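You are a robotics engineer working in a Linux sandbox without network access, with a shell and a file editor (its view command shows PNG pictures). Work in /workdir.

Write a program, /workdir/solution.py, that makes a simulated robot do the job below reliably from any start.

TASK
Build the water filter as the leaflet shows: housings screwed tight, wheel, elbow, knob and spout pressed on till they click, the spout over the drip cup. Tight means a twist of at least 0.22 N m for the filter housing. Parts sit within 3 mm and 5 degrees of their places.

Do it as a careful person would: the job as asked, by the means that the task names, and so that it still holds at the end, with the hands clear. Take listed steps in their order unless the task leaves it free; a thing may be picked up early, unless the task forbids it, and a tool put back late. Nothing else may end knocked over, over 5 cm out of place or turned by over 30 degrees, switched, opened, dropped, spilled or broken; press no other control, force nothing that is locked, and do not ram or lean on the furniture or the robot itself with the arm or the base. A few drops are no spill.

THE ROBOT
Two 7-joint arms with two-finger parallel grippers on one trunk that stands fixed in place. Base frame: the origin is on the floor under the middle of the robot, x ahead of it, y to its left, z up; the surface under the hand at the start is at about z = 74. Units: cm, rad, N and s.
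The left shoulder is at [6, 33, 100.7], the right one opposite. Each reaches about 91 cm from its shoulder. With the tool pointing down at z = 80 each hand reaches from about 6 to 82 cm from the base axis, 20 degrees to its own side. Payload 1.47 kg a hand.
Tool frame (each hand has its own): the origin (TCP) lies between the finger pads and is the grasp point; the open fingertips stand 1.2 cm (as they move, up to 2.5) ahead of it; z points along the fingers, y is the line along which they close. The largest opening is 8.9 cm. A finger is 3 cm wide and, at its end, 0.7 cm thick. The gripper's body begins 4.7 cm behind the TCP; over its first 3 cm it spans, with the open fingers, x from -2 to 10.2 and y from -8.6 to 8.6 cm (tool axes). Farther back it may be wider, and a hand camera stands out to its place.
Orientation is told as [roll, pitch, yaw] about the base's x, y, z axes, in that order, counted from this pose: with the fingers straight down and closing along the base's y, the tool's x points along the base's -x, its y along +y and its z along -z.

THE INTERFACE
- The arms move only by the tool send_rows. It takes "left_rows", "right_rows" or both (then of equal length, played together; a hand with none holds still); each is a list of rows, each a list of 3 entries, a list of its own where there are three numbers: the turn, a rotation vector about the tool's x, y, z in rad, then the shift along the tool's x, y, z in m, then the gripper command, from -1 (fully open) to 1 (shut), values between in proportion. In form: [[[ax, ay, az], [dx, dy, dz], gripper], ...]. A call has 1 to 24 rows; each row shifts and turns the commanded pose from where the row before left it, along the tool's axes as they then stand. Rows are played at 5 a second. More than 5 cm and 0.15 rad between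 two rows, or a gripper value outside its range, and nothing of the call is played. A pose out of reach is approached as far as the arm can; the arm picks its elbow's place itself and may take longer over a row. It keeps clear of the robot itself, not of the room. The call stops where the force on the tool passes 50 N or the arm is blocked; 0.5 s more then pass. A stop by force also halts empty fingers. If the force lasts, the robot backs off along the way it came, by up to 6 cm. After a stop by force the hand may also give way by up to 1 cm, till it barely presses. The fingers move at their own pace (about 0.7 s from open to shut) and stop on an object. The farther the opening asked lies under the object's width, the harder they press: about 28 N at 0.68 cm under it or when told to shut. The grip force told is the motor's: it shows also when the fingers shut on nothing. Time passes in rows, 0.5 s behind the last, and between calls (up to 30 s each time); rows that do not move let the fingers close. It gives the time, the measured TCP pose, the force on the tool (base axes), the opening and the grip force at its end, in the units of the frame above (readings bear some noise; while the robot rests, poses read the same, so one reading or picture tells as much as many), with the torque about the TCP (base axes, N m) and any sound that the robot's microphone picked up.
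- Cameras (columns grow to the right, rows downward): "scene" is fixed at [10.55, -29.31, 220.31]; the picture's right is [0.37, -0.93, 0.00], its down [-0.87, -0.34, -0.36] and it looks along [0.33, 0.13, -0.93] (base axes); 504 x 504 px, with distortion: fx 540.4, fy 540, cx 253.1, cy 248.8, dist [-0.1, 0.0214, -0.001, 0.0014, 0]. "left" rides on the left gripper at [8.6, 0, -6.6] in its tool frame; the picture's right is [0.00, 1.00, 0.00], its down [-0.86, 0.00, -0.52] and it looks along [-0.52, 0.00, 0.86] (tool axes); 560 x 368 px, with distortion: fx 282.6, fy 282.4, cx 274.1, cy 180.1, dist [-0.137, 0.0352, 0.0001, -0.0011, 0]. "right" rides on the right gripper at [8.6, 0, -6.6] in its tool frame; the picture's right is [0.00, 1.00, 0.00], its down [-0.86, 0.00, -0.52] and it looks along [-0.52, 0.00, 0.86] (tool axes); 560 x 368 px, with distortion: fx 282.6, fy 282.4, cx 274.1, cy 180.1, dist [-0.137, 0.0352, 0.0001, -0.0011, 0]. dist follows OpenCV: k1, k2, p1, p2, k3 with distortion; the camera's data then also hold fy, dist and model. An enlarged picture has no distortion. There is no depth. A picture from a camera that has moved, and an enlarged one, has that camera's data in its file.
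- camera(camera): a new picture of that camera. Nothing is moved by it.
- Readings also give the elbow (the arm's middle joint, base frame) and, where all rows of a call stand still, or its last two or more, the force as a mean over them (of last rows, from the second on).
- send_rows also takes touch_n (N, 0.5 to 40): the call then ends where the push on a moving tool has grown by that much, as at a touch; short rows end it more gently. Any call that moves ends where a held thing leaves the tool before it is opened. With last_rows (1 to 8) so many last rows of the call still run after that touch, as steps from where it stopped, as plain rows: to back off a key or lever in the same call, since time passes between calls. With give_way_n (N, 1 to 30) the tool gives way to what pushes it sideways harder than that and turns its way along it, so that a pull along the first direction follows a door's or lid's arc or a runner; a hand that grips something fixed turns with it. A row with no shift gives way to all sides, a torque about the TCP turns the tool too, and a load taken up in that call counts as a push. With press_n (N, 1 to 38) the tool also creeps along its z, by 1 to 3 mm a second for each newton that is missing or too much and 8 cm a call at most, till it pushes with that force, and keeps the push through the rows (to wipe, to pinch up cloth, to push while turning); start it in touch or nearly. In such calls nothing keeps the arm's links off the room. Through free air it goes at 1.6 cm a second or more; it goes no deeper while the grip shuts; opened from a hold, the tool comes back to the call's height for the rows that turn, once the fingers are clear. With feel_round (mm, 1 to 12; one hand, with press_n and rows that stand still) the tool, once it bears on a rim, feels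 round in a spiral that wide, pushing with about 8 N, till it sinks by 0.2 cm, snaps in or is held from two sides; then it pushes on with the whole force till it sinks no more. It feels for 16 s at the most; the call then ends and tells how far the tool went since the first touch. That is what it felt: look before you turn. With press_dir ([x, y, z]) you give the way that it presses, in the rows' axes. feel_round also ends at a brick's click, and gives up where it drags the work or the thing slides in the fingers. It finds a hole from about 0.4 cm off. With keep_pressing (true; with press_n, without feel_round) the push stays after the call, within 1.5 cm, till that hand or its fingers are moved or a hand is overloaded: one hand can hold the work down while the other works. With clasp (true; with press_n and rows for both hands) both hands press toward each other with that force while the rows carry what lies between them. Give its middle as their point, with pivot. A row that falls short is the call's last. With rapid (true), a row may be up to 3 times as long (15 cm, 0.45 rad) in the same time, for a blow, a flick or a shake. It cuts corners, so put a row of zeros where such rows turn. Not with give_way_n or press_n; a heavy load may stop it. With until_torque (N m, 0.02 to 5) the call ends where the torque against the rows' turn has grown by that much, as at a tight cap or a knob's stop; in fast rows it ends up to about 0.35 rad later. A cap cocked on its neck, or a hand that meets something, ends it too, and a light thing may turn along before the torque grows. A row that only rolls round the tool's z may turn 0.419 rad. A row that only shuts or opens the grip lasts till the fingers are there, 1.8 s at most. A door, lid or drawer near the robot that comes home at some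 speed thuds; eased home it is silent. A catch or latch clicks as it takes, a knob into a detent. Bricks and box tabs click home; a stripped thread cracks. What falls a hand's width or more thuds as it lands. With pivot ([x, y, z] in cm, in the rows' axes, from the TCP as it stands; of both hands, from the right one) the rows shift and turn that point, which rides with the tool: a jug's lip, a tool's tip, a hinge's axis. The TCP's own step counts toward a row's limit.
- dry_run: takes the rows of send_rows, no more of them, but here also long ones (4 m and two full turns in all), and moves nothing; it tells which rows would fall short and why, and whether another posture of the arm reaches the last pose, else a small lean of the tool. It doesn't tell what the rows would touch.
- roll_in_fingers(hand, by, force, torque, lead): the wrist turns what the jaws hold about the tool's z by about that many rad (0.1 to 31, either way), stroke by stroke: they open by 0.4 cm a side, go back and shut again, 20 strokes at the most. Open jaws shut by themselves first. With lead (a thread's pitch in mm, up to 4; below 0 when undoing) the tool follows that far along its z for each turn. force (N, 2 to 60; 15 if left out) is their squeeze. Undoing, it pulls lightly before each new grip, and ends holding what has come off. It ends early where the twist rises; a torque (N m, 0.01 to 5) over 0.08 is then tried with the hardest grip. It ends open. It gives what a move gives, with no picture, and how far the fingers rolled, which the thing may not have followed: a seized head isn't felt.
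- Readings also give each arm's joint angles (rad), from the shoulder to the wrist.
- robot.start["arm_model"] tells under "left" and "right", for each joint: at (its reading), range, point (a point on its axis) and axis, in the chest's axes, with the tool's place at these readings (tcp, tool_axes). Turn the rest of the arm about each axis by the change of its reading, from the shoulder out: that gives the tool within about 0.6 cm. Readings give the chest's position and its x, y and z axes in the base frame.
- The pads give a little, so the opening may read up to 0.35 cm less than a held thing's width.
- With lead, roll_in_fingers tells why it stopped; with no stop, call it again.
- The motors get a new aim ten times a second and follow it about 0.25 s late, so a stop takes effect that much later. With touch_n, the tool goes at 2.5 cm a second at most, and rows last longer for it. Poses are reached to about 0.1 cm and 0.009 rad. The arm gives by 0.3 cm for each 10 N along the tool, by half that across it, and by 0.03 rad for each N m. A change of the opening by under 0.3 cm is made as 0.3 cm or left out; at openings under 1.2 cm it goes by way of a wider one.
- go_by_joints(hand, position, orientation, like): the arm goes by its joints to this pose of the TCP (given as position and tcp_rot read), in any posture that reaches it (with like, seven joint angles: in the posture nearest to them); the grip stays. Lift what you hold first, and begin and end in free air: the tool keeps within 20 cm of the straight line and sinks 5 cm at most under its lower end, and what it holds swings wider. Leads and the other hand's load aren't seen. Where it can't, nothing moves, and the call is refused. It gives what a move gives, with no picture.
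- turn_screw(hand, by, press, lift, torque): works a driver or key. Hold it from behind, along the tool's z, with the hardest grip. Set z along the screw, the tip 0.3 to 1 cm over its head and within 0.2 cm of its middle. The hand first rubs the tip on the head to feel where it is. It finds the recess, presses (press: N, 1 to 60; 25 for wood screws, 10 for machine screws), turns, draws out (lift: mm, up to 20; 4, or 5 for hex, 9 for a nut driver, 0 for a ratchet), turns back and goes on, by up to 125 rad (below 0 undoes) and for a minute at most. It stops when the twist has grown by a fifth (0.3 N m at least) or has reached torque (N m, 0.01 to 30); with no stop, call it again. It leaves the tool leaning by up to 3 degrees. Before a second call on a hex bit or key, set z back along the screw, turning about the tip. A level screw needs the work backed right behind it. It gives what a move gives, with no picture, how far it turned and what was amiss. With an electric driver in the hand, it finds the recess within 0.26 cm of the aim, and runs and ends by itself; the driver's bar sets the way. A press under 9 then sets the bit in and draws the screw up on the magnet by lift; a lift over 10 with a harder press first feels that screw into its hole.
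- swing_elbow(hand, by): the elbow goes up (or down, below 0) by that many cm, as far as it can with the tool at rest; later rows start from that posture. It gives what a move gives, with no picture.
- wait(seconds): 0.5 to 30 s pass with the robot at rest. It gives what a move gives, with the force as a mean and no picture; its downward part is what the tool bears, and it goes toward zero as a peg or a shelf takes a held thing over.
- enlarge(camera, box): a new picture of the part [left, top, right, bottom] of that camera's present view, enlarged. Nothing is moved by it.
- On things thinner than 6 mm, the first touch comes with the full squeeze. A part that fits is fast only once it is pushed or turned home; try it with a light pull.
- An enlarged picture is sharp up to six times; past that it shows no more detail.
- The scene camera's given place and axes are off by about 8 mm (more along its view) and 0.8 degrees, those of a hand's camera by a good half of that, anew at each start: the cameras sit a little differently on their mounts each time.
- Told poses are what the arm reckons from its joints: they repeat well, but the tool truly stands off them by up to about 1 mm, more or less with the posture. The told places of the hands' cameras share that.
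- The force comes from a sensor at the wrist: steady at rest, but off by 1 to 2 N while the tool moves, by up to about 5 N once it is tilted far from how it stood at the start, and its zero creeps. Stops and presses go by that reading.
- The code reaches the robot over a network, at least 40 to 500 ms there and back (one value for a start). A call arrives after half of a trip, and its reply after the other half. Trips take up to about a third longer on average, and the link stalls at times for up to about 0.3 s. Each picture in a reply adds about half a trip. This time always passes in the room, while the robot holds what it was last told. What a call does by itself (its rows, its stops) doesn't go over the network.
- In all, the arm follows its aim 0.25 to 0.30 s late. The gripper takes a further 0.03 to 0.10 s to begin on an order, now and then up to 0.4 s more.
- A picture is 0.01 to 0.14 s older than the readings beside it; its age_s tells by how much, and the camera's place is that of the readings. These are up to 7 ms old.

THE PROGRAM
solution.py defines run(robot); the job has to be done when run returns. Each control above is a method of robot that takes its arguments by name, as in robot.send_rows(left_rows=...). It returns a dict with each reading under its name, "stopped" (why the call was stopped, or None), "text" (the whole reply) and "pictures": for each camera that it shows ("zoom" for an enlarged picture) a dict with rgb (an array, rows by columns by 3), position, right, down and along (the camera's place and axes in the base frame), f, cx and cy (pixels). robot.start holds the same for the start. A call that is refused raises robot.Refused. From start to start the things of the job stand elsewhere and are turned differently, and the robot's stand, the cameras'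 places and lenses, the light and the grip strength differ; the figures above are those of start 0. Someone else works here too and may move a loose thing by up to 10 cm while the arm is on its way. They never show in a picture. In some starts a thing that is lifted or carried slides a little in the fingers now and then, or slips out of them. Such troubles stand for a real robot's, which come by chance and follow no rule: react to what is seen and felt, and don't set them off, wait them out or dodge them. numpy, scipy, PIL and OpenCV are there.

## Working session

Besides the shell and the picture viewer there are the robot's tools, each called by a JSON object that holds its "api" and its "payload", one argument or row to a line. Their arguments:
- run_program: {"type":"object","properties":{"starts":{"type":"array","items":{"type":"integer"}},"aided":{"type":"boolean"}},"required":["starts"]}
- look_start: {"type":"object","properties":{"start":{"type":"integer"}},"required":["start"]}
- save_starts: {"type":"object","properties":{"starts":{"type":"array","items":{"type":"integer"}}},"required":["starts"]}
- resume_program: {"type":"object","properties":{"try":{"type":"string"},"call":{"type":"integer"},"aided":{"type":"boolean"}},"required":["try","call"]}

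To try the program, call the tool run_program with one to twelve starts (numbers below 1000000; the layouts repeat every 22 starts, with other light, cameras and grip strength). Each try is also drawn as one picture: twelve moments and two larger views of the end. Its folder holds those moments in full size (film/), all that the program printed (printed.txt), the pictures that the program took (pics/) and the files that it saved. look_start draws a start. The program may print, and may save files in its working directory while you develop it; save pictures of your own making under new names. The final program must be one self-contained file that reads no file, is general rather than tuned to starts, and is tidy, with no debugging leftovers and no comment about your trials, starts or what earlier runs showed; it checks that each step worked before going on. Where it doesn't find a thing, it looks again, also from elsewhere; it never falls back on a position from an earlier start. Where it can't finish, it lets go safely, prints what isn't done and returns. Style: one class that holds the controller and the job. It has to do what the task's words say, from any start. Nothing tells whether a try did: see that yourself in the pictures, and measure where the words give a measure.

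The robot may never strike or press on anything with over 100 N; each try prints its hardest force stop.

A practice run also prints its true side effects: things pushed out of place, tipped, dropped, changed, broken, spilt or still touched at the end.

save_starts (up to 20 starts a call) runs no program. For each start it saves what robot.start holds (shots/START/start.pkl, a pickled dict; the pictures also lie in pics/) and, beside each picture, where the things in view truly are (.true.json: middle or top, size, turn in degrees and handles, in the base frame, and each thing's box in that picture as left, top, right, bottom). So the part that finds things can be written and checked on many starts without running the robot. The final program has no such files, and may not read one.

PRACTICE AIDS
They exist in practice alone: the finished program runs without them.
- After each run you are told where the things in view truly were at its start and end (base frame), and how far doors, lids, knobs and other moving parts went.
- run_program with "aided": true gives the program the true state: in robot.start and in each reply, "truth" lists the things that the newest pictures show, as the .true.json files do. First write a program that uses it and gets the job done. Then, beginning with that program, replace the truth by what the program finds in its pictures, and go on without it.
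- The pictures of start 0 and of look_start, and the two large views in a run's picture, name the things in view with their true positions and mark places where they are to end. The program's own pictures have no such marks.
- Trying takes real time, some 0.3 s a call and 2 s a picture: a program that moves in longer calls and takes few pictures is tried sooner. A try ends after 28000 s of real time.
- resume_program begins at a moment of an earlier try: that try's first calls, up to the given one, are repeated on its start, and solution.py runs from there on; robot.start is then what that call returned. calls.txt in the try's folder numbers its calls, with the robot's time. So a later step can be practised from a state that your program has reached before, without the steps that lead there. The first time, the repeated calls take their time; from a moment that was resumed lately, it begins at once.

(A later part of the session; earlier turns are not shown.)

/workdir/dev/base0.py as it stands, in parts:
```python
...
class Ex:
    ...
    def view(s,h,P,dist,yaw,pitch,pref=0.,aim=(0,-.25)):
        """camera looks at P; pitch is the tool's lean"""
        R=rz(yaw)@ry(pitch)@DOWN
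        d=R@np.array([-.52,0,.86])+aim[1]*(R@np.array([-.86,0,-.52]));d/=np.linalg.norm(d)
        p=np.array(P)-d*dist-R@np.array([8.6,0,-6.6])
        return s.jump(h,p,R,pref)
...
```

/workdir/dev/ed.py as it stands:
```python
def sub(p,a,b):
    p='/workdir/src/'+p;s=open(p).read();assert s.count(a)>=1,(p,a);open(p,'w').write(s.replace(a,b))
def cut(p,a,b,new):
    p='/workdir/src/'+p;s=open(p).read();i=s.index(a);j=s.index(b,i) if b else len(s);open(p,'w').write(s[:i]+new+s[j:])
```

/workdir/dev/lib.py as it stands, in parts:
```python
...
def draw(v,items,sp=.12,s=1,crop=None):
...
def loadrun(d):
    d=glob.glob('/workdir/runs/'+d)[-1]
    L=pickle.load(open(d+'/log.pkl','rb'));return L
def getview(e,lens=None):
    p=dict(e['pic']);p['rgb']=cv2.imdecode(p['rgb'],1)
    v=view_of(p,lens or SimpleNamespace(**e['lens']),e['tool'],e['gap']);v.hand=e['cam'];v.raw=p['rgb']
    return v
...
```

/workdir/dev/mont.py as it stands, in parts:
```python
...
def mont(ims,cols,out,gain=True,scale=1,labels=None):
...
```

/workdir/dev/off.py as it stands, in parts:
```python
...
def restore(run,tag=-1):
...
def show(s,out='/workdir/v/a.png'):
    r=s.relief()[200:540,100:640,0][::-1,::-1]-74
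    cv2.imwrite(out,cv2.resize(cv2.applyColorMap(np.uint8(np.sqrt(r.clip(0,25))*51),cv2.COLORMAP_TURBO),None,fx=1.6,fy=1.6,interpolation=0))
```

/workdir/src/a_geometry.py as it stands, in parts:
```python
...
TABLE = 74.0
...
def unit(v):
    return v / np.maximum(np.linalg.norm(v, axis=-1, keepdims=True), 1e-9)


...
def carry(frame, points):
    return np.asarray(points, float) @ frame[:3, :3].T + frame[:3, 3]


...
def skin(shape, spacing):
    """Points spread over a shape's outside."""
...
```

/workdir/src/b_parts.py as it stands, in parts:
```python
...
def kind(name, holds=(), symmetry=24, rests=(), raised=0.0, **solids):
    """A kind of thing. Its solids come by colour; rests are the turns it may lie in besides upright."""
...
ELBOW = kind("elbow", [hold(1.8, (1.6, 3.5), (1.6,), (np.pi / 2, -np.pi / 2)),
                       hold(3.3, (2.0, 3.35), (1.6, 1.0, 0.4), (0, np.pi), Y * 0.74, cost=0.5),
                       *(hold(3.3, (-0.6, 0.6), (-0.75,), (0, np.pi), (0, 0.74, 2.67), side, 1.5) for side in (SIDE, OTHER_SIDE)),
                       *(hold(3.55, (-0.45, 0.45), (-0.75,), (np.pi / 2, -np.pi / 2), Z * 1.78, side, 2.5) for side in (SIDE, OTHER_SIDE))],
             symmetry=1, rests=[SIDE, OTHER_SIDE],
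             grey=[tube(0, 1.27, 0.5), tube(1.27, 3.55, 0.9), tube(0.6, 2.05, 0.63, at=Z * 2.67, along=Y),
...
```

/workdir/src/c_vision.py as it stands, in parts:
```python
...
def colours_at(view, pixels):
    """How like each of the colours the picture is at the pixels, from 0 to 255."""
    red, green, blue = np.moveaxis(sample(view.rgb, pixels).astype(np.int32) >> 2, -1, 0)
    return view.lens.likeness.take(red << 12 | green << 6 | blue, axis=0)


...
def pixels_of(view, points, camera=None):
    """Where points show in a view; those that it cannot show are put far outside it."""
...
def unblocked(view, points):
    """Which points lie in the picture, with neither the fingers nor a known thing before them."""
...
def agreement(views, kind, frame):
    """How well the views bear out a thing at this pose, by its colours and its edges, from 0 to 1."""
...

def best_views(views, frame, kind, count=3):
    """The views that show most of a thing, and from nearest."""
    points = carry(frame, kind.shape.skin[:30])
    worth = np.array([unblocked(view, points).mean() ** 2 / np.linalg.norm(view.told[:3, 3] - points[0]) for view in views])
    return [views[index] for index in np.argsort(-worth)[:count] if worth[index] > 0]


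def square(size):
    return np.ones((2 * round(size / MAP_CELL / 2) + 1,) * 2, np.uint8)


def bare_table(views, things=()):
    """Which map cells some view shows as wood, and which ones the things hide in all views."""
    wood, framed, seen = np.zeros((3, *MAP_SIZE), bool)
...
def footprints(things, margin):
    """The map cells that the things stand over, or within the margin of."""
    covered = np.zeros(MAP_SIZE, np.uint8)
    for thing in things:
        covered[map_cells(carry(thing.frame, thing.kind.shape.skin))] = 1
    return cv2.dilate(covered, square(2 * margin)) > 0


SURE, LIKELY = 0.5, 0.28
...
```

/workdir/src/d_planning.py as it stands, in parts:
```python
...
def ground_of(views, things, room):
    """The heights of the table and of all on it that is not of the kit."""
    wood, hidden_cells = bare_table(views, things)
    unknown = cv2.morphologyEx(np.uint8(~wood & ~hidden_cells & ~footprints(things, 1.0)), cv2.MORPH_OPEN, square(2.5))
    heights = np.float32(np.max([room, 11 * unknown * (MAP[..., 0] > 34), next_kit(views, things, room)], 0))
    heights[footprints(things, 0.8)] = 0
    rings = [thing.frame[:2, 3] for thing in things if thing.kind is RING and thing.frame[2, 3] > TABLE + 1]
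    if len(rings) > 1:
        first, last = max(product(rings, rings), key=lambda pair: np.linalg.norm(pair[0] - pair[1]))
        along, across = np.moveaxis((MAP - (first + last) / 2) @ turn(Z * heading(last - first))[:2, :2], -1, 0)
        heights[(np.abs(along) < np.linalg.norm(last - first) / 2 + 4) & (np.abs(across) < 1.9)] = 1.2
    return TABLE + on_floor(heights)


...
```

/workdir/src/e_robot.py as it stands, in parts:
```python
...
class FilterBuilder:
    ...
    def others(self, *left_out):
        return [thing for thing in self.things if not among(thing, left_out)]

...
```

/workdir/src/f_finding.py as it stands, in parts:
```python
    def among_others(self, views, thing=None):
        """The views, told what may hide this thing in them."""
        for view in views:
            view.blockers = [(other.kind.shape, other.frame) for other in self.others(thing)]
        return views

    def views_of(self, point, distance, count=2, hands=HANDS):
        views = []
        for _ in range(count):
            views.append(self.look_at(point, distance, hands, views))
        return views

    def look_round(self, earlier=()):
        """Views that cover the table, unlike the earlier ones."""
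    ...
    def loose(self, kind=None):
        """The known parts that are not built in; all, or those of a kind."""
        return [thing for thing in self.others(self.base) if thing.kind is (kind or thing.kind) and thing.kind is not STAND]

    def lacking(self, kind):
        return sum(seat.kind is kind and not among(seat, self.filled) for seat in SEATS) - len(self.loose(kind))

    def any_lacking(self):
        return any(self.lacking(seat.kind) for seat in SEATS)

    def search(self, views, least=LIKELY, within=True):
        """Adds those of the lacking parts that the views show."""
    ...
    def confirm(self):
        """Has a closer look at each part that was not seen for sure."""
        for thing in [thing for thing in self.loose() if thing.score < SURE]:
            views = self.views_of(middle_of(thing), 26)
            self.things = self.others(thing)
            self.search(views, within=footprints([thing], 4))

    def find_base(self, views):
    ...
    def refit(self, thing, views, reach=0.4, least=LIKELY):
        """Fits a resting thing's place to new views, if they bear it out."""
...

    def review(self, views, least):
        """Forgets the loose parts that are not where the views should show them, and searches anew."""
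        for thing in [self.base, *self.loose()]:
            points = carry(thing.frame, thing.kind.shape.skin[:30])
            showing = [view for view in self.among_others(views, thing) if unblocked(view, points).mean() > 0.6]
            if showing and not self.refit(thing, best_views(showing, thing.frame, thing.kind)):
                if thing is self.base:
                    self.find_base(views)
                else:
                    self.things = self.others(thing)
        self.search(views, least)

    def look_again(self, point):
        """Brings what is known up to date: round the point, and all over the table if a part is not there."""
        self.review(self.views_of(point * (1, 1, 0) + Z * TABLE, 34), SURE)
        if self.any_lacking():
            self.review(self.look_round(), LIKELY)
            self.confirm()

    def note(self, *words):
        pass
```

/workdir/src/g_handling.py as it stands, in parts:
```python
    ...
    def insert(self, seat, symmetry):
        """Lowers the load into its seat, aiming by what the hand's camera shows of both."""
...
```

```bash
cd /workdir; cat src/g_handling.py src/h_job.py
```

```text
    # ------------------------------------------------------------ handling

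    def holding(self):
        """Whether the fingers still stand on the load."""
        return abs(self.gap(self.hand) - self.load.grasp.width) < 0.45

    def load_frame(self):
        return self.tool(self.hand) @ self.load.in_hand

    def refit_load(self, view):
        """Fits the load's pose in the fingers to a new view."""
        load, (x, y, z) = self.load, view.tool[:3, :3].T
        self.among_others([view], load)
        fits = []
        for play in (1, 6):
            freedoms = freedoms_of([0.3 * x, 0.03 * y, 0.06 * play * Z], [0.015 * play * y, 0.01 * play * x, 0.01 * play * z])
            frame = fit_edges([view], load.kind.shape, load.frame, freedoms, 0.2 + 0.1 * play, 0.12)[0]
            fits.append((agreement([view], load.kind, frame), frame))
            self.note("load", (frame - load.frame)[:3, 3] @ view.tool[:3, :3], turn_vector(frame[:3, :3] @ load.frame[:3, :3].T) @ view.tool[:3, :3], round(fits[-1][0], 2))
        score, frame = fits[int(fits[1][0] > fits[0][0] + 0.04)]
        if not self.holding():
            raise Failure(f"the {load.kind.name} left the fingers")
        load.frame, load.in_hand = frame, inverse(view.tool) @ frame

    def take(self, move):
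        """Grips a thing where a last look from above it shows it to be."""
        thing, hand, grasp = move.thing, move.hand, move.grasp
        self.note("TAKE", thing.kind.name, hand, "cost", round(move.cost, 1), "lean", round(np.degrees(grasp.lean)), "w", grasp.width, thing.frame[:3, 3])
        relief, tool = self.relief(thing), move.frame @ grasp.tool
        on_thing = inverse(thing.frame) @ tool
        plays = np.array([2.4, 2.0, 1.6, 1.3, 1.0])
        openings = np.minimum(grasp.width + plays, WIDEST).round(1)
        costs = [crowding(relief, carry(tool, hand_points(opening)), (BLOCKED, 1, 0, 0)) for opening in openings]
        self.set_opening(hand, openings[np.argmin(costs - 0.5 * plays)])
        self.travel(hand, move.joints, raised(tool, HOVER))
        if not self.refit(thing, [self.picture(hand)]):
            raise Failure(f"the {thing.kind.name} is not where it was")
        self.glide(hand, raised(thing.frame @ on_thing, 3.5), touch_n=12)
        if self.state["stopped"] or self.glide(hand, thing.frame @ on_thing, 0.6, touch_n=6):
            raise Failure(f"the fingers met something on their way to the {thing.kind.name}")
        self.set_opening(hand, 0)
        thing.hand, thing.grasp, thing.in_hand, self.load = hand, grasp, inverse(self.tool(hand)) @ thing.frame, thing
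        thing.in_hand[1, 3] = inverse(on_thing)[1, 3]
        if not self.holding():
            raise Failure(f"the fingers did not close on the {thing.kind.name}")

    def lift(self, rise):
        if self.glide(self.hand, shifted(self.tool(self.hand), Z * rise), 1.5) or not self.holding():
            raise Failure(f"the {self.load.kind.name} did not come up")

    def bring_over(self, goals, rise):
        """Carries the load to above the handiest of the goals, which it returns."""
        load = self.load
        grasp = SimpleNamespace(tool=inverse(load.in_hand), width=load.grasp.width)
        costs, ends, joints = reach_for(self.arms[load.hand], self.relief(), shifted(goals, 0.25 * Z), [grasp], (0, 0.7), rise)
        if costs[0] >= BLOCKED:
            raise Failure(f"the {load.kind.name} cannot be brought to its place")
        self.travel(load.hand, joints[0])
        return goals[ends[0]]

    def move_load(self, frame, step=2.5, **options):
        return self.glide(self.hand, frame @ inverse(self.load.in_hand), step, **options)

    def lower(self, goal, beyond, force=5):
        """Lowers the load to the goal and on, till it touches; tells how far above the goal it is then."""
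        self.move_load(shifted(goal, -Z * beyond), 0.2, touch_n=force)
        if not self.holding():
            raise Failure(f"the {self.load.kind.name} left the fingers")
        self.note("height", (self.load_frame() - goal)[:3, 3])
        return (self.load_frame() - goal)[2, 3]

    def let_go(self, play=0.8, rise=HOVER):
        load = self.load
        load.frame, self.load = self.load_frame(), None
        self.set_opening(self.hand, load.grasp.width + play)
        self.glide(self.hand, raised(self.tool(self.hand), rise), 1.5)

    def set_down(self, goals, depth=0.0):
        """Puts the load down at one of the goals, away from the base."""
        load = self.load
        goal = self.bring_over(goals, depth + 3)
        self.refit_load(self.picture(self.hand))
        self.move_load(shifted(goal, Z * (depth + 0.8)), touch_n=8)
        if self.state["stopped"] or self.lower(goal, 0.8) > 0.6:
            raise Failure(f"something is in the way of the {load.kind.name}")
        self.let_go()
        load.frame = goal
        if not self.refit(load, [self.picture(self.hand)]):
            raise Failure(f"the {load.kind.name} did not stay as it was put down")

    def insert(self, seat, symmetry):
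        """Lowers the load into its seat, aiming by what the hand's camera shows of both."""
        goal = self.bring_over(goals_at(self.base, seat, symmetry), seat.depth + 2.5)
        on_base = inverse(self.base.frame) @ goal
        for attempt in range(3):
            for _ in range(2):
                view = self.picture(self.hand)
                self.refit(self.base, [view], 0.3)
                self.refit_load(view)
                goal = self.base.frame @ on_base
                self.note("off", (goal - self.load.frame)[:3, 3])
                self.move_load(shifted(goal, Z * (seat.depth + 0.4)), 1.0, touch_n=8)
            height = self.lower(goal, 0.0 if seat.kind is RING else 0.6)
            if height > 0.3 + 0.4 * seat.clicks and seat.kind is not RING:
                down = -Z @ self.tool(self.hand)[:3, :3]
                self.send(self.hand, [STILL] * 3, press_n=8, feel_round=3, press_dir=down.tolist())
                height = (self.load_frame() - goal)[2, 3]
                self.note("height", height)
            if height < 0.3 + 0.4 * seat.clicks:
                return goal
            self.lift(seat.depth + 1.5 - height)
        raise Failure(f"the {seat.kind.name} does not go into its place")

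    def press_ring_down(self, seat):
        """Pushes a ring down round its collar, with a fingertip on either side."""
        ring, across = self.base.frame @ seat.frame, self.tool(self.hand)[:3, 1] * (1, 1, 0)
        tool = pose(ring[:3, 3] + Z * (0.5 + fingertip(4.9)), axes_along(-Z, across))
        self.set_opening(self.hand, 4.9)
        self.glide(self.hand, shifted(tool, 3 * Z), touch_n=6)
        self.glide(self.hand, shifted(tool, -0.4 * Z), 0.3, touch_n=4)
        height = (self.tool(self.hand) - tool)[2, 3]
        self.note("height of ring", height)
        self.glide(self.hand, shifted(tool, HOVER * Z))
        if abs(height) > 0.3:
            raise Failure("the sealing ring does not lie flat round its collar")

    def press_home(self, goal):
        """Pushes the load on till it clicks."""
        for force in (20, 35):
            self.lower(goal, 1.5, force)
            if "click" in self.state["text"]:
                break
        self.picture(self.hand)

    def screw_tight(self, housing):
        move = best_move(self.arms, housing, self.relief(housing), most_lean=0.01)
        if move is None:
            raise Failure("the housing cannot be gripped from above")
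        self.take(move)
        for _ in range(2):
            if self.call("roll_in_fingers", hand=self.hand, by=31, torque=0.3, lead=1.8)["stopped"]:
                break
        self.let_go(1.4)

    # ------------------------------------------------------------ the job

    def move_to_seat(self, thing, seat, relief, symmetry=None):
        goals = shifted(goals_at(self.base, seat, symmetry or seat.kind.symmetry), 0.25 * Z)
        return best_move(self.arms, thing, relief, goals, relief, seat.depth + 2.5)

    def relief_before(self, seat, things):
        """The relief with these things, and the filter as it will stand when the seat's turn comes."""
        before = SEATS[:[other is seat for other in SEATS].index(True)]
        return relief_of(self.ground, [thing_at(built(before), self.base.frame), *things])

    def shift_aside(self, thing, seat):
        """Moves a thing to a free spot, best one from where a hand can take it to its seat. Tells if it could."""
        relief, later = self.relief(thing), self.relief_before(seat, self.others(thing, self.base))
        if best_move(self.arms, thing, relief) is None:
            return False
        rests = [rest for rest in thing.kind.rests if rest[2, 3] < 1 or rest[2, 2] < 0.99]
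        options = []
        for rest in rests:
            for rank, spot in enumerate(free_spots(later, radius_of(thing.kind, rest))[:6]):
                if options and min(cost for cost, _, _ in options) < 4 + 0.5 * rank:
                    break
                goals = resting_at(thing.kind, rest, spot)
                for some in [goals] if is_round(thing.kind, rest) else [goals[first::8] for first in range(8)]:
                    move = best_move(self.arms, thing, relief, shifted(some, 0.25 * Z), relief, 3)
                    if move:
                        onward = self.move_to_seat(thing_at(thing.kind, shifted(move.goal, -0.25 * Z)), seat, later)
                        options.append((move.cost + 0.5 * rank + (onward.cost if onward else 30), move, some))
        if not options:
            return False
        cost, move, goals = min(options, key=lambda option: option[0])
        self.note("STAGE", thing.kind.name, round(cost, 1), move.goal[:3, 3])
        self.take(move)
        self.lift(HOVER)
        self.set_down(goals if is_round(thing.kind, move.goal) else shifted(move.goal[None], -0.25 * Z))
        return True

    def swing_spout_clear(self, spout, blocked):
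        """Sets the spout in its stand so that the blocked thing can be reached. Tells if it could."""
        stands = [thing for thing in self.things if thing.kind is STAND]
        relief, options = self.relief(spout), []
        for stand, hole, turned in product(stands, (0, -15.2), turns_of(12)):
            goal = stand.frame @ pose((0, hole, 0.9)) @ turned
            if crowding(relief, carry(goal, SPOUT.shape.skin[SPOUT.shape.skin[:, 2] > 2.5]), (0, 0, 0, 1)):
                continue
            there = thing_at(SPOUT, goal)
            pick = best_move(self.arms, blocked, relief_of(self.ground, [*self.others(spout, blocked), there]))
            move = pick and best_move(self.arms, spout, relief, shifted(goal[None], 0.25 * Z), relief, 4.5)
            if move:
                options.append((pick.cost + move.cost, move, goal))
        if not options:
            return False
        cost, move, goal = min(options, key=lambda option: option[0])
        self.note("PARK", round(cost, 1), goal[:3, 3])
        self.take(move)
        self.lift(HOVER)
        self.set_down(goal[None], 1.5)
        return True

    def clear_way_to(self, blocked):
        """Moves away a part that keeps the hands from the blocked one. Tells if it could."""
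        def distance(other):
            return distance_to(other.kind.shape, carry(inverse(other.frame), [middle_of(blocked)]))[0]

        near = sorted((other for other in self.loose() if other is not blocked and distance(other) < 20), key=distance)
        for count in range(1, len(near) + 1):
            if best_move(self.arms, blocked, self.relief(blocked, *near[:count])):
                other = near[count - 1]
                if other.kind is SPOUT:
                    return self.swing_spout_clear(other, blocked)
                return self.shift_aside(other, last_seat(other.kind))
        return False

    def bring_in_reach(self, thing, seat):
        if not self.shift_aside(thing, seat) and not self.clear_way_to(thing):
            raise Failure(f"no hand can get at the {thing.kind.name}")

    def fetch_early(self):
        """Moves the parts out that the growing filter would shut in."""
        for thing in self.loose():
            seat = last_seat(thing.kind)
            stands = [other for other in self.things if other.kind is STAND]
            now = best_move(self.arms, thing, relief_of(self.ground, [self.base, *stands]))
            later = best_move(self.arms, thing, self.relief_before(seat, stands))
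            if now and (later is None or later.cost > now.cost + 4):
                self.bring_in_reach(thing, seat)
                return False
        return True

    def sits_at(self, thing, seat):
        local = inverse(self.base.frame @ seat.frame) @ thing.frame
        return np.linalg.norm(local[:2, 3]) < 0.6 and abs(local[2, 3]) < 1.2 and local[2, 2] > 0.98

    def put_in(self, move, seat, symmetry):
        thing = move.thing
        self.take(move)
        self.lift(HOVER)
        goal = self.insert(seat, symmetry)
        if seat.clicks and symmetry == thing.kind.symmetry:
            self.press_home(goal)
        if thing.kind is RING:
            self.let_go(0.5, 2.0)
            self.press_ring_down(seat)
        else:
            self.let_go()

    def advance(self, seat):
        """Takes one step toward filling a seat; tells if it is filled then."""
        candidates = self.loose(seat.kind)
        if not candidates:
            raise Failure(f"a {seat.kind.name} is missing")
        set_on = [thing for thing in candidates if thing.kind is HOUSING and self.sits_at(thing, seat)]
        if set_on:
            thing = set_on[0]
            self.screw_tight(thing)
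        else:
            move = cheapest(self.move_to_seat(thing, seat, self.relief(thing)) for thing in candidates)
            if move is None:
                loosely = seat.kind is ELBOW and self.move_to_seat(candidates[0], seat, self.relief(candidates[0]), 24)
                if loosely:
                    self.put_in(loosely, seat, 24)
                else:
                    pick = cheapest(best_move(self.arms, thing, self.relief(thing)) for thing in candidates)
                    self.bring_in_reach(pick.thing if pick else candidates[0], seat)
                return False
            thing = move.thing
            self.put_in(move, seat, seat.kind.symmetry)
            if thing.kind is HOUSING:
                return False
        thing.frame = self.base.frame @ seat.frame
        if not self.refit(thing, [self.picture(self.hand)], 0.15) or not self.sits_at(thing, seat):
            raise Failure(f"the {thing.kind.name} is not in its place")
        self.things = self.others(thing)
        self.filled.append(seat)
        self.base.kind = built(self.filled)
        self.note("SEATED", seat.kind.name)
        return True

    def free_hand(self):
        """Puts down what the working hand holds and takes it clear."""
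        load, hand = self.load, self.hand
        if load is not None and self.holding():
            self.glide(hand, shifted(self.tool(hand), Z * 4), 1.5, touch_n=15)
            relief = self.relief()
            try:
                self.set_down(np.vstack([resting_at(load.kind, rest, spot) for rest in load.kind.rests
                                         for spot in free_spots(relief, radius_of(load.kind, rest))[:4]]))
            except Failure:
                if self.load is not None:
                    self.glide(hand, shifted(self.tool(hand), Z * (TABLE - self.tool(hand)[2, 3])), 0.5, touch_n=5)
                    self.let_go()
            return
        if load is not None:
            self.things, self.load = self.others(load), None
            self.set_opening(hand, max(self.gap(hand), load.grasp.width) + 0.8)
        self.glide(hand, raised(self.tool(hand), HOVER), 1.5, touch_n=15)

    def persist(self, step, *arguments):
        """Repeats a step till it tells that it is done, and sets right what went wrong on the way."""
        troubled, last = None, None
        for _ in range(10):
            try:
                if troubled is not None:
                    self.free_hand()
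                    self.look_again(troubled)
                    troubled = None
                if step(*arguments):
                    return
            except Failure as failure:
                print(f"Trying again: {failure}.")
                self.note("FAILURE", failure)
                troubled, last = self.tool(self.hand)[:3, 3], failure
        raise Failure(last or "the part could not be brought to its place")

    def build(self):
        self.survey()
        self.note("SURVEYED")
        self.persist(self.fetch_early)
        for seat in SEATS:
            self.persist(self.advance, seat)


def run(robot):
    FilterBuilder(robot).build()
```

```bash
cd /workdir; cat dev/dbg.py dev/off.py dev/lib.py dev/ed.py dev/b.sh dev/o.sh dev/pv.py mk.sh; ls ck runs
```

```text
MAXFAIL = 3
import pickle, time, sys, json, traceback
np.set_printoptions(precision=2, suppress=True, linewidth=200)
class Dbg(FilterBuilder):
    def __init__(s, robot):
        s.out = open('out.txt', 'w', buffering=1); s.pics = []; s.n = 0; s.truth = []; s.t0 = time.time()
        s.resumed = robot.start['t'] > 1
        if s.resumed:
            old = pickle.load(open('/workdir/shots/0/start.pkl', 'rb'))
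            class R:
                start = old
            super().__init__(R); s.robot, s.state = robot, robot.start
        else: super().__init__(robot)
        if s.resumed: s.restore()
        s.keep(robot.start)
    def checkpoint(s, tag):
        import os, copy
        os.makedirs('/workdir/ck', exist_ok=True)
        d = {k: v for k, v in vars(s).items() if k not in ('robot', 'state', 'out', 'pics', 't0', 'resumed', 'fails')}
        class P(pickle.Pickler):
            def persistent_id(p, o):
                for k, v in globals().items():
                    if k.isupper() and v is o and isinstance(o, SimpleNamespace): return k
                if o is s.base.kind: return 'None'
                for i, v in enumerate(SEATS):
                    if v is o: return 'SEATS[%d]' % i
        import gzip
        with gzip.open('/workdir/ck/%s.gz' % s.key(), 'wb', 1) as f: P(f).dump(d)
        s.note('CHECKPOINT', tag, 'call', s.n, 't', s.state['t'], '/workdir/ck/%s.gz' % s.key())
    def key(s): return '_'.join('%.0f' % v for v in (*s.state['left_position'], *s.state['right_position'])) + '_%.0f' % s.state['t']
    def restore(s):
        import gzip, glob
        class U(pickle.Unpickler):
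            def persistent_load(p, k): return eval(k)
        here = np.array(s.key().split('_'), float)
        f = min(glob.glob('/workdir/ck/*.gz'), key=lambda f: np.abs(np.array(f[12:-3].split('_'), float) - here).sum())
        vars(s).update(U(gzip.open(f)).load()); s.base.kind = built(s.filled); s.note('restored', f, s.key())
    def true_local(s, name):
        if not s.truth: return
        b = [t for t in s.truth if 'base' in t['name']][-1]
        B = yawed((*b['centre'][:2], TABLE), np.radians(b['yaw'])) @ pose((0, 3.55, 0))
        for t in s.last_truth:
            if name in t['name'] and t['foot_top_z'][0] > 74.3: s.note('TRUE', t['name'], carry(inverse(B), t['centre']), 'z', np.array(t['foot_top_z']) - 74, 'tilt', t['tilt'], 'yaw', (t['yaw'] - b['yaw']) % 360, 'size', t['size'], 'base', b['centre'], b['yaw'])
    def keep(s, r):
        if r.get('truth'): s.last_truth = r['truth']
        for t in r.get('truth') or []:
            s.truth = [o for o in s.truth if not (o['name'] == t['name'] and np.linalg.norm(np.subtract(o['centre'], t['centre'])) < 1)] + [t]
    def note(s, *w):
        print('   ', *w, file=s.out)
        if w[0] == 'SEATED': s.true_local(w[1])
        if w[0] in ('SEATED', 'SURVEYED'): s.send('right', [STILL]); s.checkpoint(w[-1])
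        if w[0] == 'FAILURE':
            s.fails = getattr(s, 'fails', 0) + 1
            if s.fails > MAXFAIL: raise SystemError('enough')
    def call(s, control, **k):
        try: r = super().call(control, **k)
        except s.robot.Refused as e:
            print('REFUSED', control, e, file=s.out); raise
        s.n += 1; s.keep(r)
        h = k.get('hand') or k.get('camera') or ('left' if 'left_rows' in k else 'right')
        if control == 'roll_in_fingers': print({a: b for a, b in r.items() if not a.startswith(('left', 'right', 'chest', 'truth', 'text'))}, file=s.out)
        if control in ('camera', 'enlarge'):
            p = r['pictures'][h if control == 'camera' else 'zoom']
            q = dict(p); q['rgb'] = cv2.imencode('.png', p['rgb'])[1]
            s.pics.append(dict(n=s.n, cam=h, pic=q, tool=s.tool(h) if h != 'scene' else None, gap=s.gap(h) if h != 'scene' else None, truth=r.get('truth'),
                               lens=dict(vars(s.lenses[h])) if h != 'scene' else None, things=[(t.kind.name, t.frame.copy()) for t in s.things] + [(q.kind.name, s.base.frame @ q.frame) for q in s.filled]))
            print(s.n, 'pic', len(s.pics) - 1, h, file=s.out)
        else:
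            o = {a: b for a, b in k.items() if not a.endswith('rows') and a not in ('hand', 'position', 'orientation', 'like', 'press_dir')}
            extra = [l for l in r['text'].split('\n') if l and not l.startswith(('t:', 'left_', 'right_', 'chest', 'truth', 'stops so far')) and 'joints allow' not in l]
            print(s.n, control[:4], h[0], o or '', 'p', np.array(r[h + '_position']), 'F', np.array(r[h + '_wrist_force']).round(1), 'M', np.array(r[h + '_moment']), 'g', r[h + '_finger_gap'], r[h + '_grip_force'], ' '.join(extra).replace('the force on the tool changed by as much as was asked','TOUCH').split('; the commanded pose')[0][:500], *[l for l in extra if l.startswith('heard')], file=s.out)
        return r
    def save(s):
        s.note('real %.0f s, cpu %.0f s, sim %.0f s' % (time.time() - s.t0, time.process_time(), s.state['t']))
        pickle.dump(dict(pics=s.pics, truth=s.truth), open('log.pkl', 'wb'))
def run(robot):
    s = Dbg(robot)
    try: main(s)
    except Exception: traceback.print_exc(file=s.out); print(traceback.format_exc()[-600:])
    finally: s.save()
def main(s):
    if not s.resumed: return s.build()
    if not s.filled: s.persist(s.fetch_early)
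    for seat in SEATS:
        if not among(seat, s.filled): s.persist(s.advance, seat)
import sys,os,glob,gzip,pickle
sys.path.insert(0,'/workdir/dev')
from lib import *
for f in ('e_robot','f_finding','g_handling','h_job'): pass
exec(compile(''.join(open(f).read() for f in sorted(glob.glob('/workdir/src/[e-h]_*.py'))),'cls','exec'))
def restore(run,tag=-1):
    d=glob.glob('/workdir/runs/'+run+'*')[-1];ls=[l for l in open(d+'/out.txt') if 'CHECKPOINT' in l]
    l=ls[tag] if isinstance(tag,int) else [l for l in ls if tag in l][-1]
    t=float(l.split(' t ')[1].split()[0]);fs=[f for f in glob.glob('/workdir/ck/*.gz') if abs(float(f[:-3].split('_')[-1])-t)<.51]
    f=l.split()[-1] if l.split()[-1].endswith('.gz') else max(fs,key=os.path.getmtime)
    class U(pickle.Unpickler):
        def persistent_load(p,k): return eval(k)
    class R: start=pickle.load(open('/workdir/shots/0/start.pkl','rb'))
    s=FilterBuilder(R);vars(s).update(U(gzip.open(f)).load());s.base.kind=built(s.filled);s.note=print
    return s
def show(s,out='/workdir/v/a.png'):
    r=s.relief()[200:540,100:640,0][::-1,::-1]-74
    cv2.imwrite(out,cv2.resize(cv2.applyColorMap(np.uint8(np.sqrt(r.clip(0,25))*51),cv2.COLORMAP_TURBO),None,fx=1.6,fy=1.6,interpolation=0))
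import glob,pickle,sys
for f in sorted(glob.glob('/workdir/src/[a-d]_*.py')): exec(compile(open(f).read(),f,'exec'))
from mont import mont
np.set_printoptions(precision=3,suppress=True,linewidth=150)
def load(d): return pickle.load(open('/workdir/runs/'+d+'/log.pkl','rb'))
def mkview(e):
    tool=pose(*e['pose']);v=view_of(e['pic'],tool);v.blockers=[(shape_of(fingers(e['r'][e['cam']+'_finger_gap'])),tool,.5)];v.raw=e['pic']['rgb'];v.tag=e['tag'];return v
def draw(v,items,sp=.12,s=1,crop=None):
    im=cv2.resize(v.raw if hasattr(v,'raw') else v.rgb.astype(np.uint8),None,fx=s,fy=s,interpolation=cv2.INTER_CUBIC)
    im=np.clip(im*min(2.2,235/max(30,np.percentile(im,99.5))),0,255).astype(np.uint8);allp=[]
    for sh,T in items:
        p=visible_edges(v,sh,T,sp)[1];allp.append(p)
        for u in (p+.5)*s-.5: cv2.circle(im,tuple(int(round(a*16)) for a in u),10,(255,0,255),-1,cv2.LINE_AA,4)
    if crop:
        p=np.vstack(allp)
        if len(p):
            c=((p.min(0)+p.max(0))/2+.5)*s;im=cv2.getRectSubPix(im,crop,tuple(map(float,c)))
        else: im=im[:crop[1],:crop[0]]
    return im
def tri(vs,uv):
    A=np.zeros((3,3));b=np.zeros(3)
    for v,u in zip(vs,uv):
        K=np.array([[v.focal[0],0,v.middle[0]],[0,v.focal[1],v.middle[1]],[0,0,1]])
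        n=cv2.undistortPoints(np.array(u,float).reshape(1,1,2),K,np.array(v.dist)).ravel();d=unit(camera_in(v)[:3,:3]@np.r_[n,1]);M=np.eye(3)-np.outer(d,d);A+=M;b+=M@camera_in(v)[:3,3]
    return np.linalg.solve(A,b)
def onz(v,u,z):
    K=np.array([[v.focal[0],0,v.middle[0]],[0,v.focal[1],v.middle[1]],[0,0,1]])
    n=cv2.undistortPoints(np.array(u,float).reshape(-1,1,2),K,np.array(v.dist)).reshape(-1,2);d=np.c_[n,np.ones(len(n))]@camera_in(v)[:3,:3].T;c=camera_in(v)[:3,3];return c+d*(z-c[2])/d[:,2:]
import time
def loadrun(d):
    d=glob.glob('/workdir/runs/'+d)[-1]
    L=pickle.load(open(d+'/log.pkl','rb'));return L
def getview(e,lens=None):
    p=dict(e['pic']);p['rgb']=cv2.imdecode(p['rgb'],1)
    v=view_of(p,lens or SimpleNamespace(**e['lens']),e['tool'],e['gap']);v.hand=e['cam'];v.raw=p['rgb']
    return v
def survey(n,cal=True):
    L=loadrun('01[12]_start%d'%n);ls={}
    for h in HANDS:
        e=[e for e in L['pics'] if e['cam']==h][3];ls[h]=lens_of({**e['pic'],'rgb':cv2.imdecode(e['pic']['rgb'],1)},e['tool'])
        if cal:ls[h].error=pickle.load(open('/workdir/dev/cal.pkl','rb'))[n,h]
    return L,[getview(e,ls[e['cam']]) for e in L['pics']],ls
KINDS=[BASE,RING,SEDIMENT,CARBON,MINERAL,CAP,HOUSING,BAR,KNOB,WHEEL,ELBOW,COLLAR,CUP,GRID,SPOUT]
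def kind_named(n): return [k for k in KINDS if k.name in n][-1] if 'collar' not in n else COLLAR
def truthpose(t):
    k=kind_named(t['name']);c=np.array(t['centre']);y=np.radians(t['yaw'])
    if k is BASE:return k,yawed((*c[:2],TABLE),y)@pose((0,3.55,0))
    s=k.shape.skin;mid=(s.min(0)+s.max(0))/2
    if t['tilt']>45:return k,yawed(c,y)@pose(axes=turn(-Y*np.pi/2))@pose(-mid)
    return k,yawed(c,y)@pose(-mid)
def sub(p,a,b):
    p='/workdir/src/'+p;s=open(p).read();assert s.count(a)>=1,(p,a);open(p,'w').write(s.replace(a,b))
def cut(p,a,b,new):
    p='/workdir/src/'+p;s=open(p).read();i=s.index(a);j=s.index(b,i) if b else len(s);open(p,'w').write(s[:i]+new+s[j:])
grep -e TAKE -e FAIL -e STAGE -e PARK -e CHECKP -e height -e REFUSED -e Error -e real -e heard -e 'left the tool' /workdir/runs/$1*/out.txt | sed "s|.workdir.ck.*||" | sed 's/  */ /g;s/\[ /[/g' | cut -c1-${2:-200}
grep -v -e route -e 'go_b.*[0-9] *$' -e 'z \[1.2' -e '^[0-9]* send . .* g [0-9.]* [0-9.]* *$' -e '^[0-9]* pic' -e '    found' -e SEATED /workdir/runs/$1*/out.txt | sed "s|.workdir.ck.*||" | sed 's/  */ /g;s/\[ /[/g' | cut -c1-${2:-220}
from lib import *
d=sorted(glob.glob('/workdir/runs/'+sys.argv[1]+'*'))[-1];L=pickle.load(open(d+'/log.pkl','rb'))['pics']
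idx=eval(sys.argv[2]);cols=int(sys.argv[3]) if len(sys.argv)>3 else 3;mode=sys.argv[4] if len(sys.argv)>4 else ''
ims=[]
for i in idx:
    e=L[i]
    if e['tool'] is None or 'dist' not in e['pic'] or 'r' in mode: im=cv2.imdecode(e['pic']['rgb'],1)
    else:
        v=getview(e);items=[(kind_named(n).shape if 'stand' not in n else STAND.shape,f) for n,f in e['things']];v.blockers=items;im=draw(v,items,.25)
    if 'c' in mode: im=cv2.resize(im[90:350,135:415],None,fx=2,fy=2,interpolation=cv2.INTER_CUBIC)
    ims.append(im)
mont(ims,cols,'/workdir/v/a.png',labels=[i%len(L) for i in idx])
cat src/[a-h]_*.py dev/dbg.py $1 > solution.py; python -m py_compile solution.py
ck:
36_30_105_76_-37_91_105.gz

runs:
002_start1
003_start0
004_start0
005_start0
005_start1
005_start2
005_start3
006_start0
006_start16
007_start16
008_start16
009_start16
010_start16
011_start22
011_start23
011_start24
011_start25
011_start26
011_start27
011_start28
011_start29
011_start30
011_start31
012_start32
012_start33
012_start34
012_start35
012_start36
012_start37
012_start38
012_start39
012_start40
012_start41
013_start25
014_start27
015_start27
016_start27
017_start27
018_start27
019_start27
020_start27
021_start27
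022_start23
023_start23
024_start23
025_start26
025_start31
026_start23
```

View /workdir/start0/pics/000_scene.png

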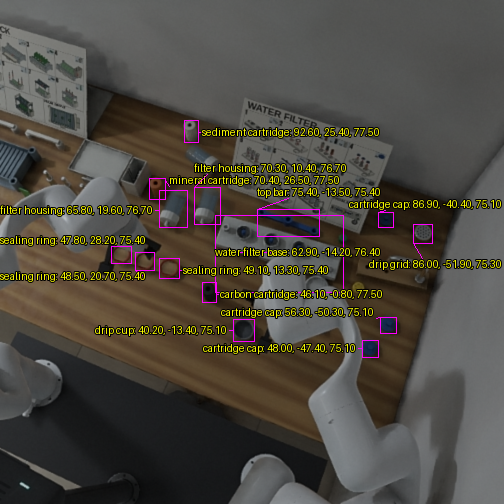

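```bash
cd /workdir; ls runs/026_start23 runs/026_start23/film; sh dev/o.sh 026 | head -120; grep found runs/026_start23/out.txt | head -40
```

```text
runs/026_start23:
calls.txt
film
film.png
log.pkl
out.txt
pics
printed.txt
solution.py

runs/026_start23/film:
00_0s.png
01_21s.png
02_40s.png
03_52s.png
04_76s.png
05_97s.png
06_114s.png
07_138s.png
08_166s.png
09_187s.png
10_222s.png
11_258s.png
 ROUTE right 12957
 lenses [0.12 0.04 0.2 0.05 -0.02 0.05] [-0.11 -0.23 -0.01 0.03 0.14 -0.03]
 lenses [0.14 0. 0.22 0.03 -0.03 0.04] [-0.13 -0.27 0.02 0.02 0.15 -0.03]
 SURVEYED
 CHECKPOINT SURVEYED call 48 t 104.9
 STAGE mineral cartridge 1.6 [48.07 1.82 74.25]
 TAKE mineral cartridge left cost 0.8 lean 15 w 3.56 [74.74 11.1 74. ]
 refit mineral cartridge [-0.02 -0.05 0. ] 0.7
 load [0. -0.03 -0.01] [0. -0. -0.] 0.85
 load [-0.01 -0.01 -0.05] [0. -0.01 -0. ] 0.85
63 send l {'touch_n': 5} p [47.65 1.98 81.14] F [0.7 -0.2 0. ] M [0.02 0.09 0. ] g 3.56 27.0 stopped in row 7 (left hand): TOUCH
 height [0.04 -0.05 -0.01]
 refit mineral cartridge [0.03 -0.01 0. ] 0.74
 STAGE spout collar 3.9 [38.94 3.05 74.25]
 TAKE spout collar right cost 1.7 lean 15 w 3.54 [74.26 -20.59 74. ]
 refit spout collar [0.06 -0.05 0. ] 0.66
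 load [0.09 0. -0.01] [-0. -0. 0.] 0.38
 load [0.07 0. 0.05] [-0. -0.01 0. ] 0.4
80 send r {'touch_n': 5} p [38.59 3.07 76.97] F [0. 0.1 0.3] M [0. 0.01 0. ] g 3.56 26.8 stopped in row 7 (right hand): TOUCH
 height [0.05 0.01 -0.03]
 refit spout collar [0.31 -0.11 0. ] 0.58
 FAILURE no hand can get at the top bar
 refit base [-0.02 0.03 0. ] 0.74
 refit top bar [-0.04 0.02 0. ] 0.77
 refit sealing ring [-0.07 0.01 0. ] 0.81
 refit cartridge cap [0.02 0.01 0. ] 0.75
 refit mineral cartridge [-0.05 0.04 0. ] 0.73
 refit filter housing [-0.01 -0.07 0. ] 0.5
 refit drip cup [-0. 0.01 0. ] 0.83
 refit sediment cartridge [-0.04 0.01 0. ] 0.79
 refit carbon cartridge [-0.03 0.03 0. ] 0.83
 refit spout collar [-0.36 0.19 0. ] 0.84
 FAILURE no hand can get at the top bar
 refit base [0.01 0.01 0. ] 0.74
 refit top bar [0.02 0.01 0. ] 0.76
 refit sealing ring [0.16 0.92 0. ] 0.29
 refit sealing ring [-0. 0.03 0. ] 0.68
 refit sealing ring [0.05 0.02 0. ] 0.74
 refit cartridge cap [-0. 0.05 0. ] 0.73
 refit mineral cartridge [0.02 -0. 0. ] 0.75
 refit wheel [-0.06 0.05 0. ] 0.56
 refit filter housing [0.12 -0.08 0. ] 0.46
 refit drip cup [-0.01 0.03 0. ] 0.81
 refit sediment cartridge [-0.07 0.17 0. ] 0.67
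 refit carbon cartridge [0.02 0. 0. ] 0.8
 refit spout collar [0.03 0.06 0. ] 0.76
 FAILURE no hand can get at the top bar
 refit top bar [-0.02 0.01 0. ] 0.7
 refit sealing ring [0.27 0.59 0. ] 0.11
 refit sealing ring [0.02 -0.01 0. ] 0.18
 refit sealing ring [0.01 -0.01 0. ] 0.27
 refit cartridge cap [-0.02 0.02 0. ] 0.73
 refit cartridge cap [-0.03 0.03 0. ] 0.73
 refit mineral cartridge [-0.03 0.11 0. ] 0.54
 refit wheel [-0.05 -0.09 0. ] 0.63
 refit filter housing [0.24 -0.04 0. ] 0.33
 refit filter housing [0.07 -0.15 0. ] 0.51
 refit drip cup [-0.01 -0.01 0. ] 0.82
 refit sediment cartridge [0.08 0. 0. ] 0.7
 refit drip grid [-0.06 0.11 0. ] 0.71
 refit elbow [-0.03 0.02 0. ] 0.37
 refit base [-0.02 -0. 0. ] 0.77
 refit top bar [0.01 -0.04 0. ] 0.76
 refit cartridge cap [0.03 -0.04 0. ] 0.7
 refit cartridge cap [0.02 -0.01 0. ] 0.71
 refit cartridge cap [0.03 0.01 0. ] 0.71
 refit mineral cartridge [0.04 -0.12 0. ] 0.63
 refit knob [-0.03 0.05 0. ] 0.78
 refit wheel [0.04 0.05 0. ] 0.66
 refit filter housing [-0.18 0.07 0. ] 0.7
 refit filter housing [-0.02 -0.03 0. ] 0.63
 refit filter housing [-0.11 0.3 0. ] 0.68
 refit drip cup [0.04 -0.01 0. ] 0.8
 refit sediment cartridge [0.04 -0.16 0. ] 0.85
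 refit carbon cartridge [0.03 -0.04 0. ] 0.83
 refit drip grid [0.01 -0.06 0. ] 0.79
 refit spout collar [-0.04 -0.03 0. ] 0.85
 refit spout [0. -0.06 0. ] 0.62
 refit elbow [0.02 -0.06 0. ] 0.39
 FAILURE no hand can get at the top bar
Traceback (most recent call last):
 File "solution.py", line 1649, in persist
 if step(*arguments):
 ~~~~^^^^^^^^^^^^
 File "solution.py", line 1568, in fetch_early
 self.bring_in_reach(thing, seat)
 ~~~~~~~~~~~~~~~~~~~^^^^^^^^^^^^^
 File "solution.py", line 1558, in bring_in_reach
 raise Failure(f"no hand can get at the {thing.kind.name}")
<run_path>.Failure: no hand can get at the top bar

During handling of the above exception, another exception occurred:

Traceback (most recent call last):
 File "solution.py", line 1746, in run
 try: main(s)
 ~~~~^^^
 File "solution.py", line 1750, in main
 if not s.resumed: return s.build()
 ~~~~~~~^^
 File "solution.py", line 1660, in build
 self.persist(self.fetch_early)
 ~~~~~~~~~~~~^^^^^^^^^^^^^^^^^^
 File "solution.py", line 1653, in persist
 self.note("FAILURE", failure)
 ~~~~~~~~~^^^^^^^^^^^^^^^^^^^^
 File "solution.py", line 1722, in note
 if s.fails > MAXFAIL: raise SystemError('enough')
 ^^^^^^^^^^^^^^^^^^^^^^^^^^^
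SystemError: enough
 real 117 s, cpu 22 s, sim 257 s
    found top bar (76.3 -4.4 74.0) up 1.0 s 0.76
    found sealing ring (55.6 33.2 74.0) up 1.0 s 0.86 (55.7 25.1 75.2) up 1.0 s 0.85 (55.5 17.6 75.2) up 1.0 s 0.82
    found cartridge cap (46.8 -27.4 74.0) up 1.0 s 0.78 (37.9 -17.4 74.0) up 1.0 s 0.73 (46.3 -50.7 74.0) up 1.0 s 0.72
    found mineral cartridge (74.7 11.1 74.0) up 1.0 s 0.74
    found knob (82.4 -50.6 74.0) up 1.0 s 0.67
    found wheel (73.0 -31.8 75.6) up 0.0 s 0.61
    found filter housing (84.0 28.8 76.8) up 0.0 s 0.72 (64.0 29.3 76.8) up 0.0 s 0.69 (46.2 40.0 76.8) up 0.0 s 0.61
    found drip cup (46.6 -15.1 74.0) up 1.0 s 0.78
    found sediment cartridge (43.9 10.5 74.0) up 1.0 s 0.82
    found carbon cartridge (42.1 -4.8 74.0) up 1.0 s 0.84
    found drip grid (55.9 -42.0 74.0) up 1.0 s 0.83
    found spout collar (74.3 -20.6 74.0) up 1.0 s 0.85
    found elbow (79.9 -39.3 74.9) up 0.0 s 0.40
    found spout (69.7 -47.4 74.9) up 1.0 s 0.70
    found elbow (79.8 -39.3 74.9) up 0.0 s 0.39
    found sealing ring (55.7 20.6 74.0) up 1.0 s 0.34
    found sealing ring (55.7 25.0 75.2) up 1.0 s 0.83 (56.0 32.3 75.2) up 1.0 s 0.82 (55.5 17.6 75.2) up 1.0 s 0.81
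    found elbow (79.8 -39.3 74.9) up 0.0 s 0.43
```

```bash
cd /workdir/dev; cat > /tmp/t.py <<'E'
import sys; sys.path.insert(0,'/workdir/dev')
from off import *
s=restore('026')
show(s)
for t in s.things: print(t.kind.name, t.frame[:3,3], round(t.score,2))
E
python /tmp/t.py
```

```text
base [64.862 -8.425 74.   ] 0.7
top bar [76.25  -4.419 74.   ] 0.76
sealing ring [55.644 33.241 74.   ] 0.86
sealing ring [55.702 25.124 75.2  ] 0.85
sealing ring [55.531 17.606 75.2  ] 0.82
cartridge cap [ 46.786 -27.407  74.   ] 0.78
cartridge cap [ 37.943 -17.363  74.   ] 0.73
cartridge cap [ 46.301 -50.666  74.   ] 0.72
mineral cartridge [74.735 11.096 74.   ] 0.74
knob [ 82.416 -50.554  74.   ] 0.67
wheel [ 72.963 -31.805  75.61 ] 0.61
filter housing [84.02 28.85 76.75] 0.72
filter housing [63.955 29.255 76.75 ] 0.69
filter housing [46.216 40.006 76.75 ] 0.61
drip cup [ 46.613 -15.108  74.   ] 0.78
sediment cartridge [43.851 10.467 74.   ] 0.82
carbon cartridge [42.147 -4.779 74.   ] 0.84
drip grid [ 55.925 -42.023  74.   ] 0.83
spout collar [ 74.265 -20.588  74.   ] 0.85
spout [ 69.719 -47.412  74.9  ] 0.7
elbow [ 79.826 -39.294  74.895] 0.39
spout's stand [ 69.745 -47.655  74.   ] 1.0
```

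View /workdir/v/a.png

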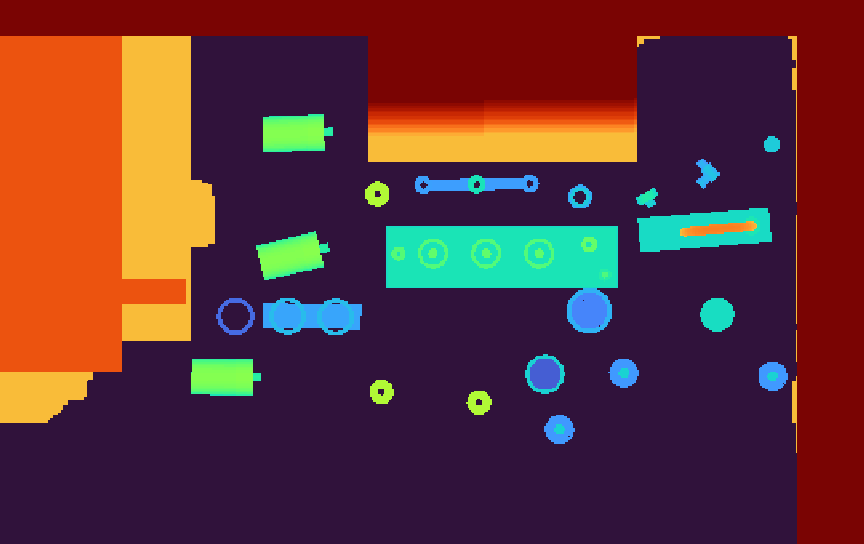

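```bash
cd /workdir/dev; cat > /tmp/e.py <<'E'
import sys; sys.path.insert(0,'/workdir/dev')
from ed import *
sub('d_planning.py','''    unknown = cv2.morphologyEx(np.uint8(~wood & ~hidden_cells & ~footprints(things, 1.0)), cv2.MORPH_OPEN, square(2.5))
''','''    explained = wood | hidden_cells | footprints(things, 1.0) | (cv2.dilate(room, square(2)) > 0)
    unknown = cv2.morphologyEx(np.uint8(~explained), cv2.MORPH_OPEN, square(2.5))
''')
cut('c_vision.py','def best_views','def square','''def best_views(views, frame, kind, count=3):
    """The views that show most of a thing, from nearest and from unlike sides."""
    points = carry(frame, kind.shape.skin[:30])
    sights = np.array([view.told[:3, 3] for view in views]) - points[0]
    worth = np.array([unblocked(view, points).mean() ** 2 for view in views]) / np.linalg.norm(sights, axis=1)
    chosen = []
    while len(chosen) < count and worth.max() > 0:
        chosen.append(views[worth.argmax()])
        worth *= (np.linalg.norm(unit(sights) - unit(sights[worth.argmax()]), axis=1) / 0.6).clip(0, 1) ** 0.7
    return chosen


''')
cut('f_finding.py','    def review','    def note','''    def review(self, views, least):
        """Searches anew for the parts that are not where the views should show them, and for those that lack."""
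        doubted = []
        for thing in [self.base, *self.loose()]:
            points = carry(thing.frame, thing.kind.shape.skin[:30])
            showing = [view for view in self.among_others(views, thing) if unblocked(view, points).mean() > 0.6]
            score = thing.score
            if showing and self.refit(thing, best_views(showing, thing.frame, thing.kind)):
                thing.score = max(thing.score, score)
            elif showing and thing is self.base:
                self.find_base(views)
            elif showing:
                doubted.append(thing)
        self.things = self.others(*doubted)
        self.search(views, least)
        for thing in doubted:
            if self.lacking(thing.kind):
                self.things.append(thing)
        self.confirm()

    def look_again(self, point):
        """Brings what is known up to date: round the point, and all over the table if a part is not there."""
        self.review(self.views_of(point * (1, 1, 0) + Z * TABLE, 34), SURE)
        if self.any_lacking():
            self.review(self.look_round(), LIKELY)

''')
E
python /tmp/e.py; grep -n -B12 'found elbow' ../runs/026_start23/out.txt | grep -e pic -e elbow; cat > /tmp/t.py <<'E'
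import sys; sys.path.insert(0,'/workdir/dev')
from off import *
s=restore('026')
L=loadrun('026*')['pics']
el=[t for t in s.things if t.kind is ELBOW][0]
vs=[getview(e) for e in L[:20]]
ims=[]
for i,v in enumerate(vs):
    a=agreement([v],ELBOW,el.frame)
    d=np.linalg.norm(v.told[:3,3]-el.frame[:3,3])
    if a>0 and d<45:
        print(i,round(d),a); ims.append(draw(v,[(ELBOW.shape,el.frame)],.25,6,(400,400)))
        px=pixels_of(v,carry(el.frame,ELBOW.shape.skin[:200]));print(colours_at(v,px)[0].mean(0))
mont(ims,3,'/workdir/v/a.png')
E
python /tmp/t.py
```

```text
64:    found elbow (79.9 -39.3 74.9) up 0.0 s 0.40
77-41 pic 15 right
80-43 pic 16 right
84-45 pic 17 right
87-47 pic 18 right
88:    found elbow (79.8 -39.3 74.9) up 0.0 s 0.39
256-    refit elbow [ 0.02 -0.06  0.  ] 0.39
262-121 pic 40 right
265-123 pic 41 right
266:    found elbow (79.8 -39.3 74.9) up 0.0 s 0.43
1 43 0.28816575566203945
[ 24.89   44.695 128.04   59.91  120.595 141.765  12.445   0.255   0.085   0.42    5.1  ]
2 40 0.2565565616852166
[ 19.385  37.625 129.665  73.82  106.775 133.45   11.9     0.27    0.065   0.13    5.12 ]
17 25 0.39418057248180627
[  3.705  31.61  159.985  98.38  109.36  145.31   16.14    0.1     0.035   0.01    6.94 ]
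18 27 0.39355443496226217
[  1.585  35.76  158.545 100.525 107.525 150.185  15.24    0.045   0.      0.      6.485]
```

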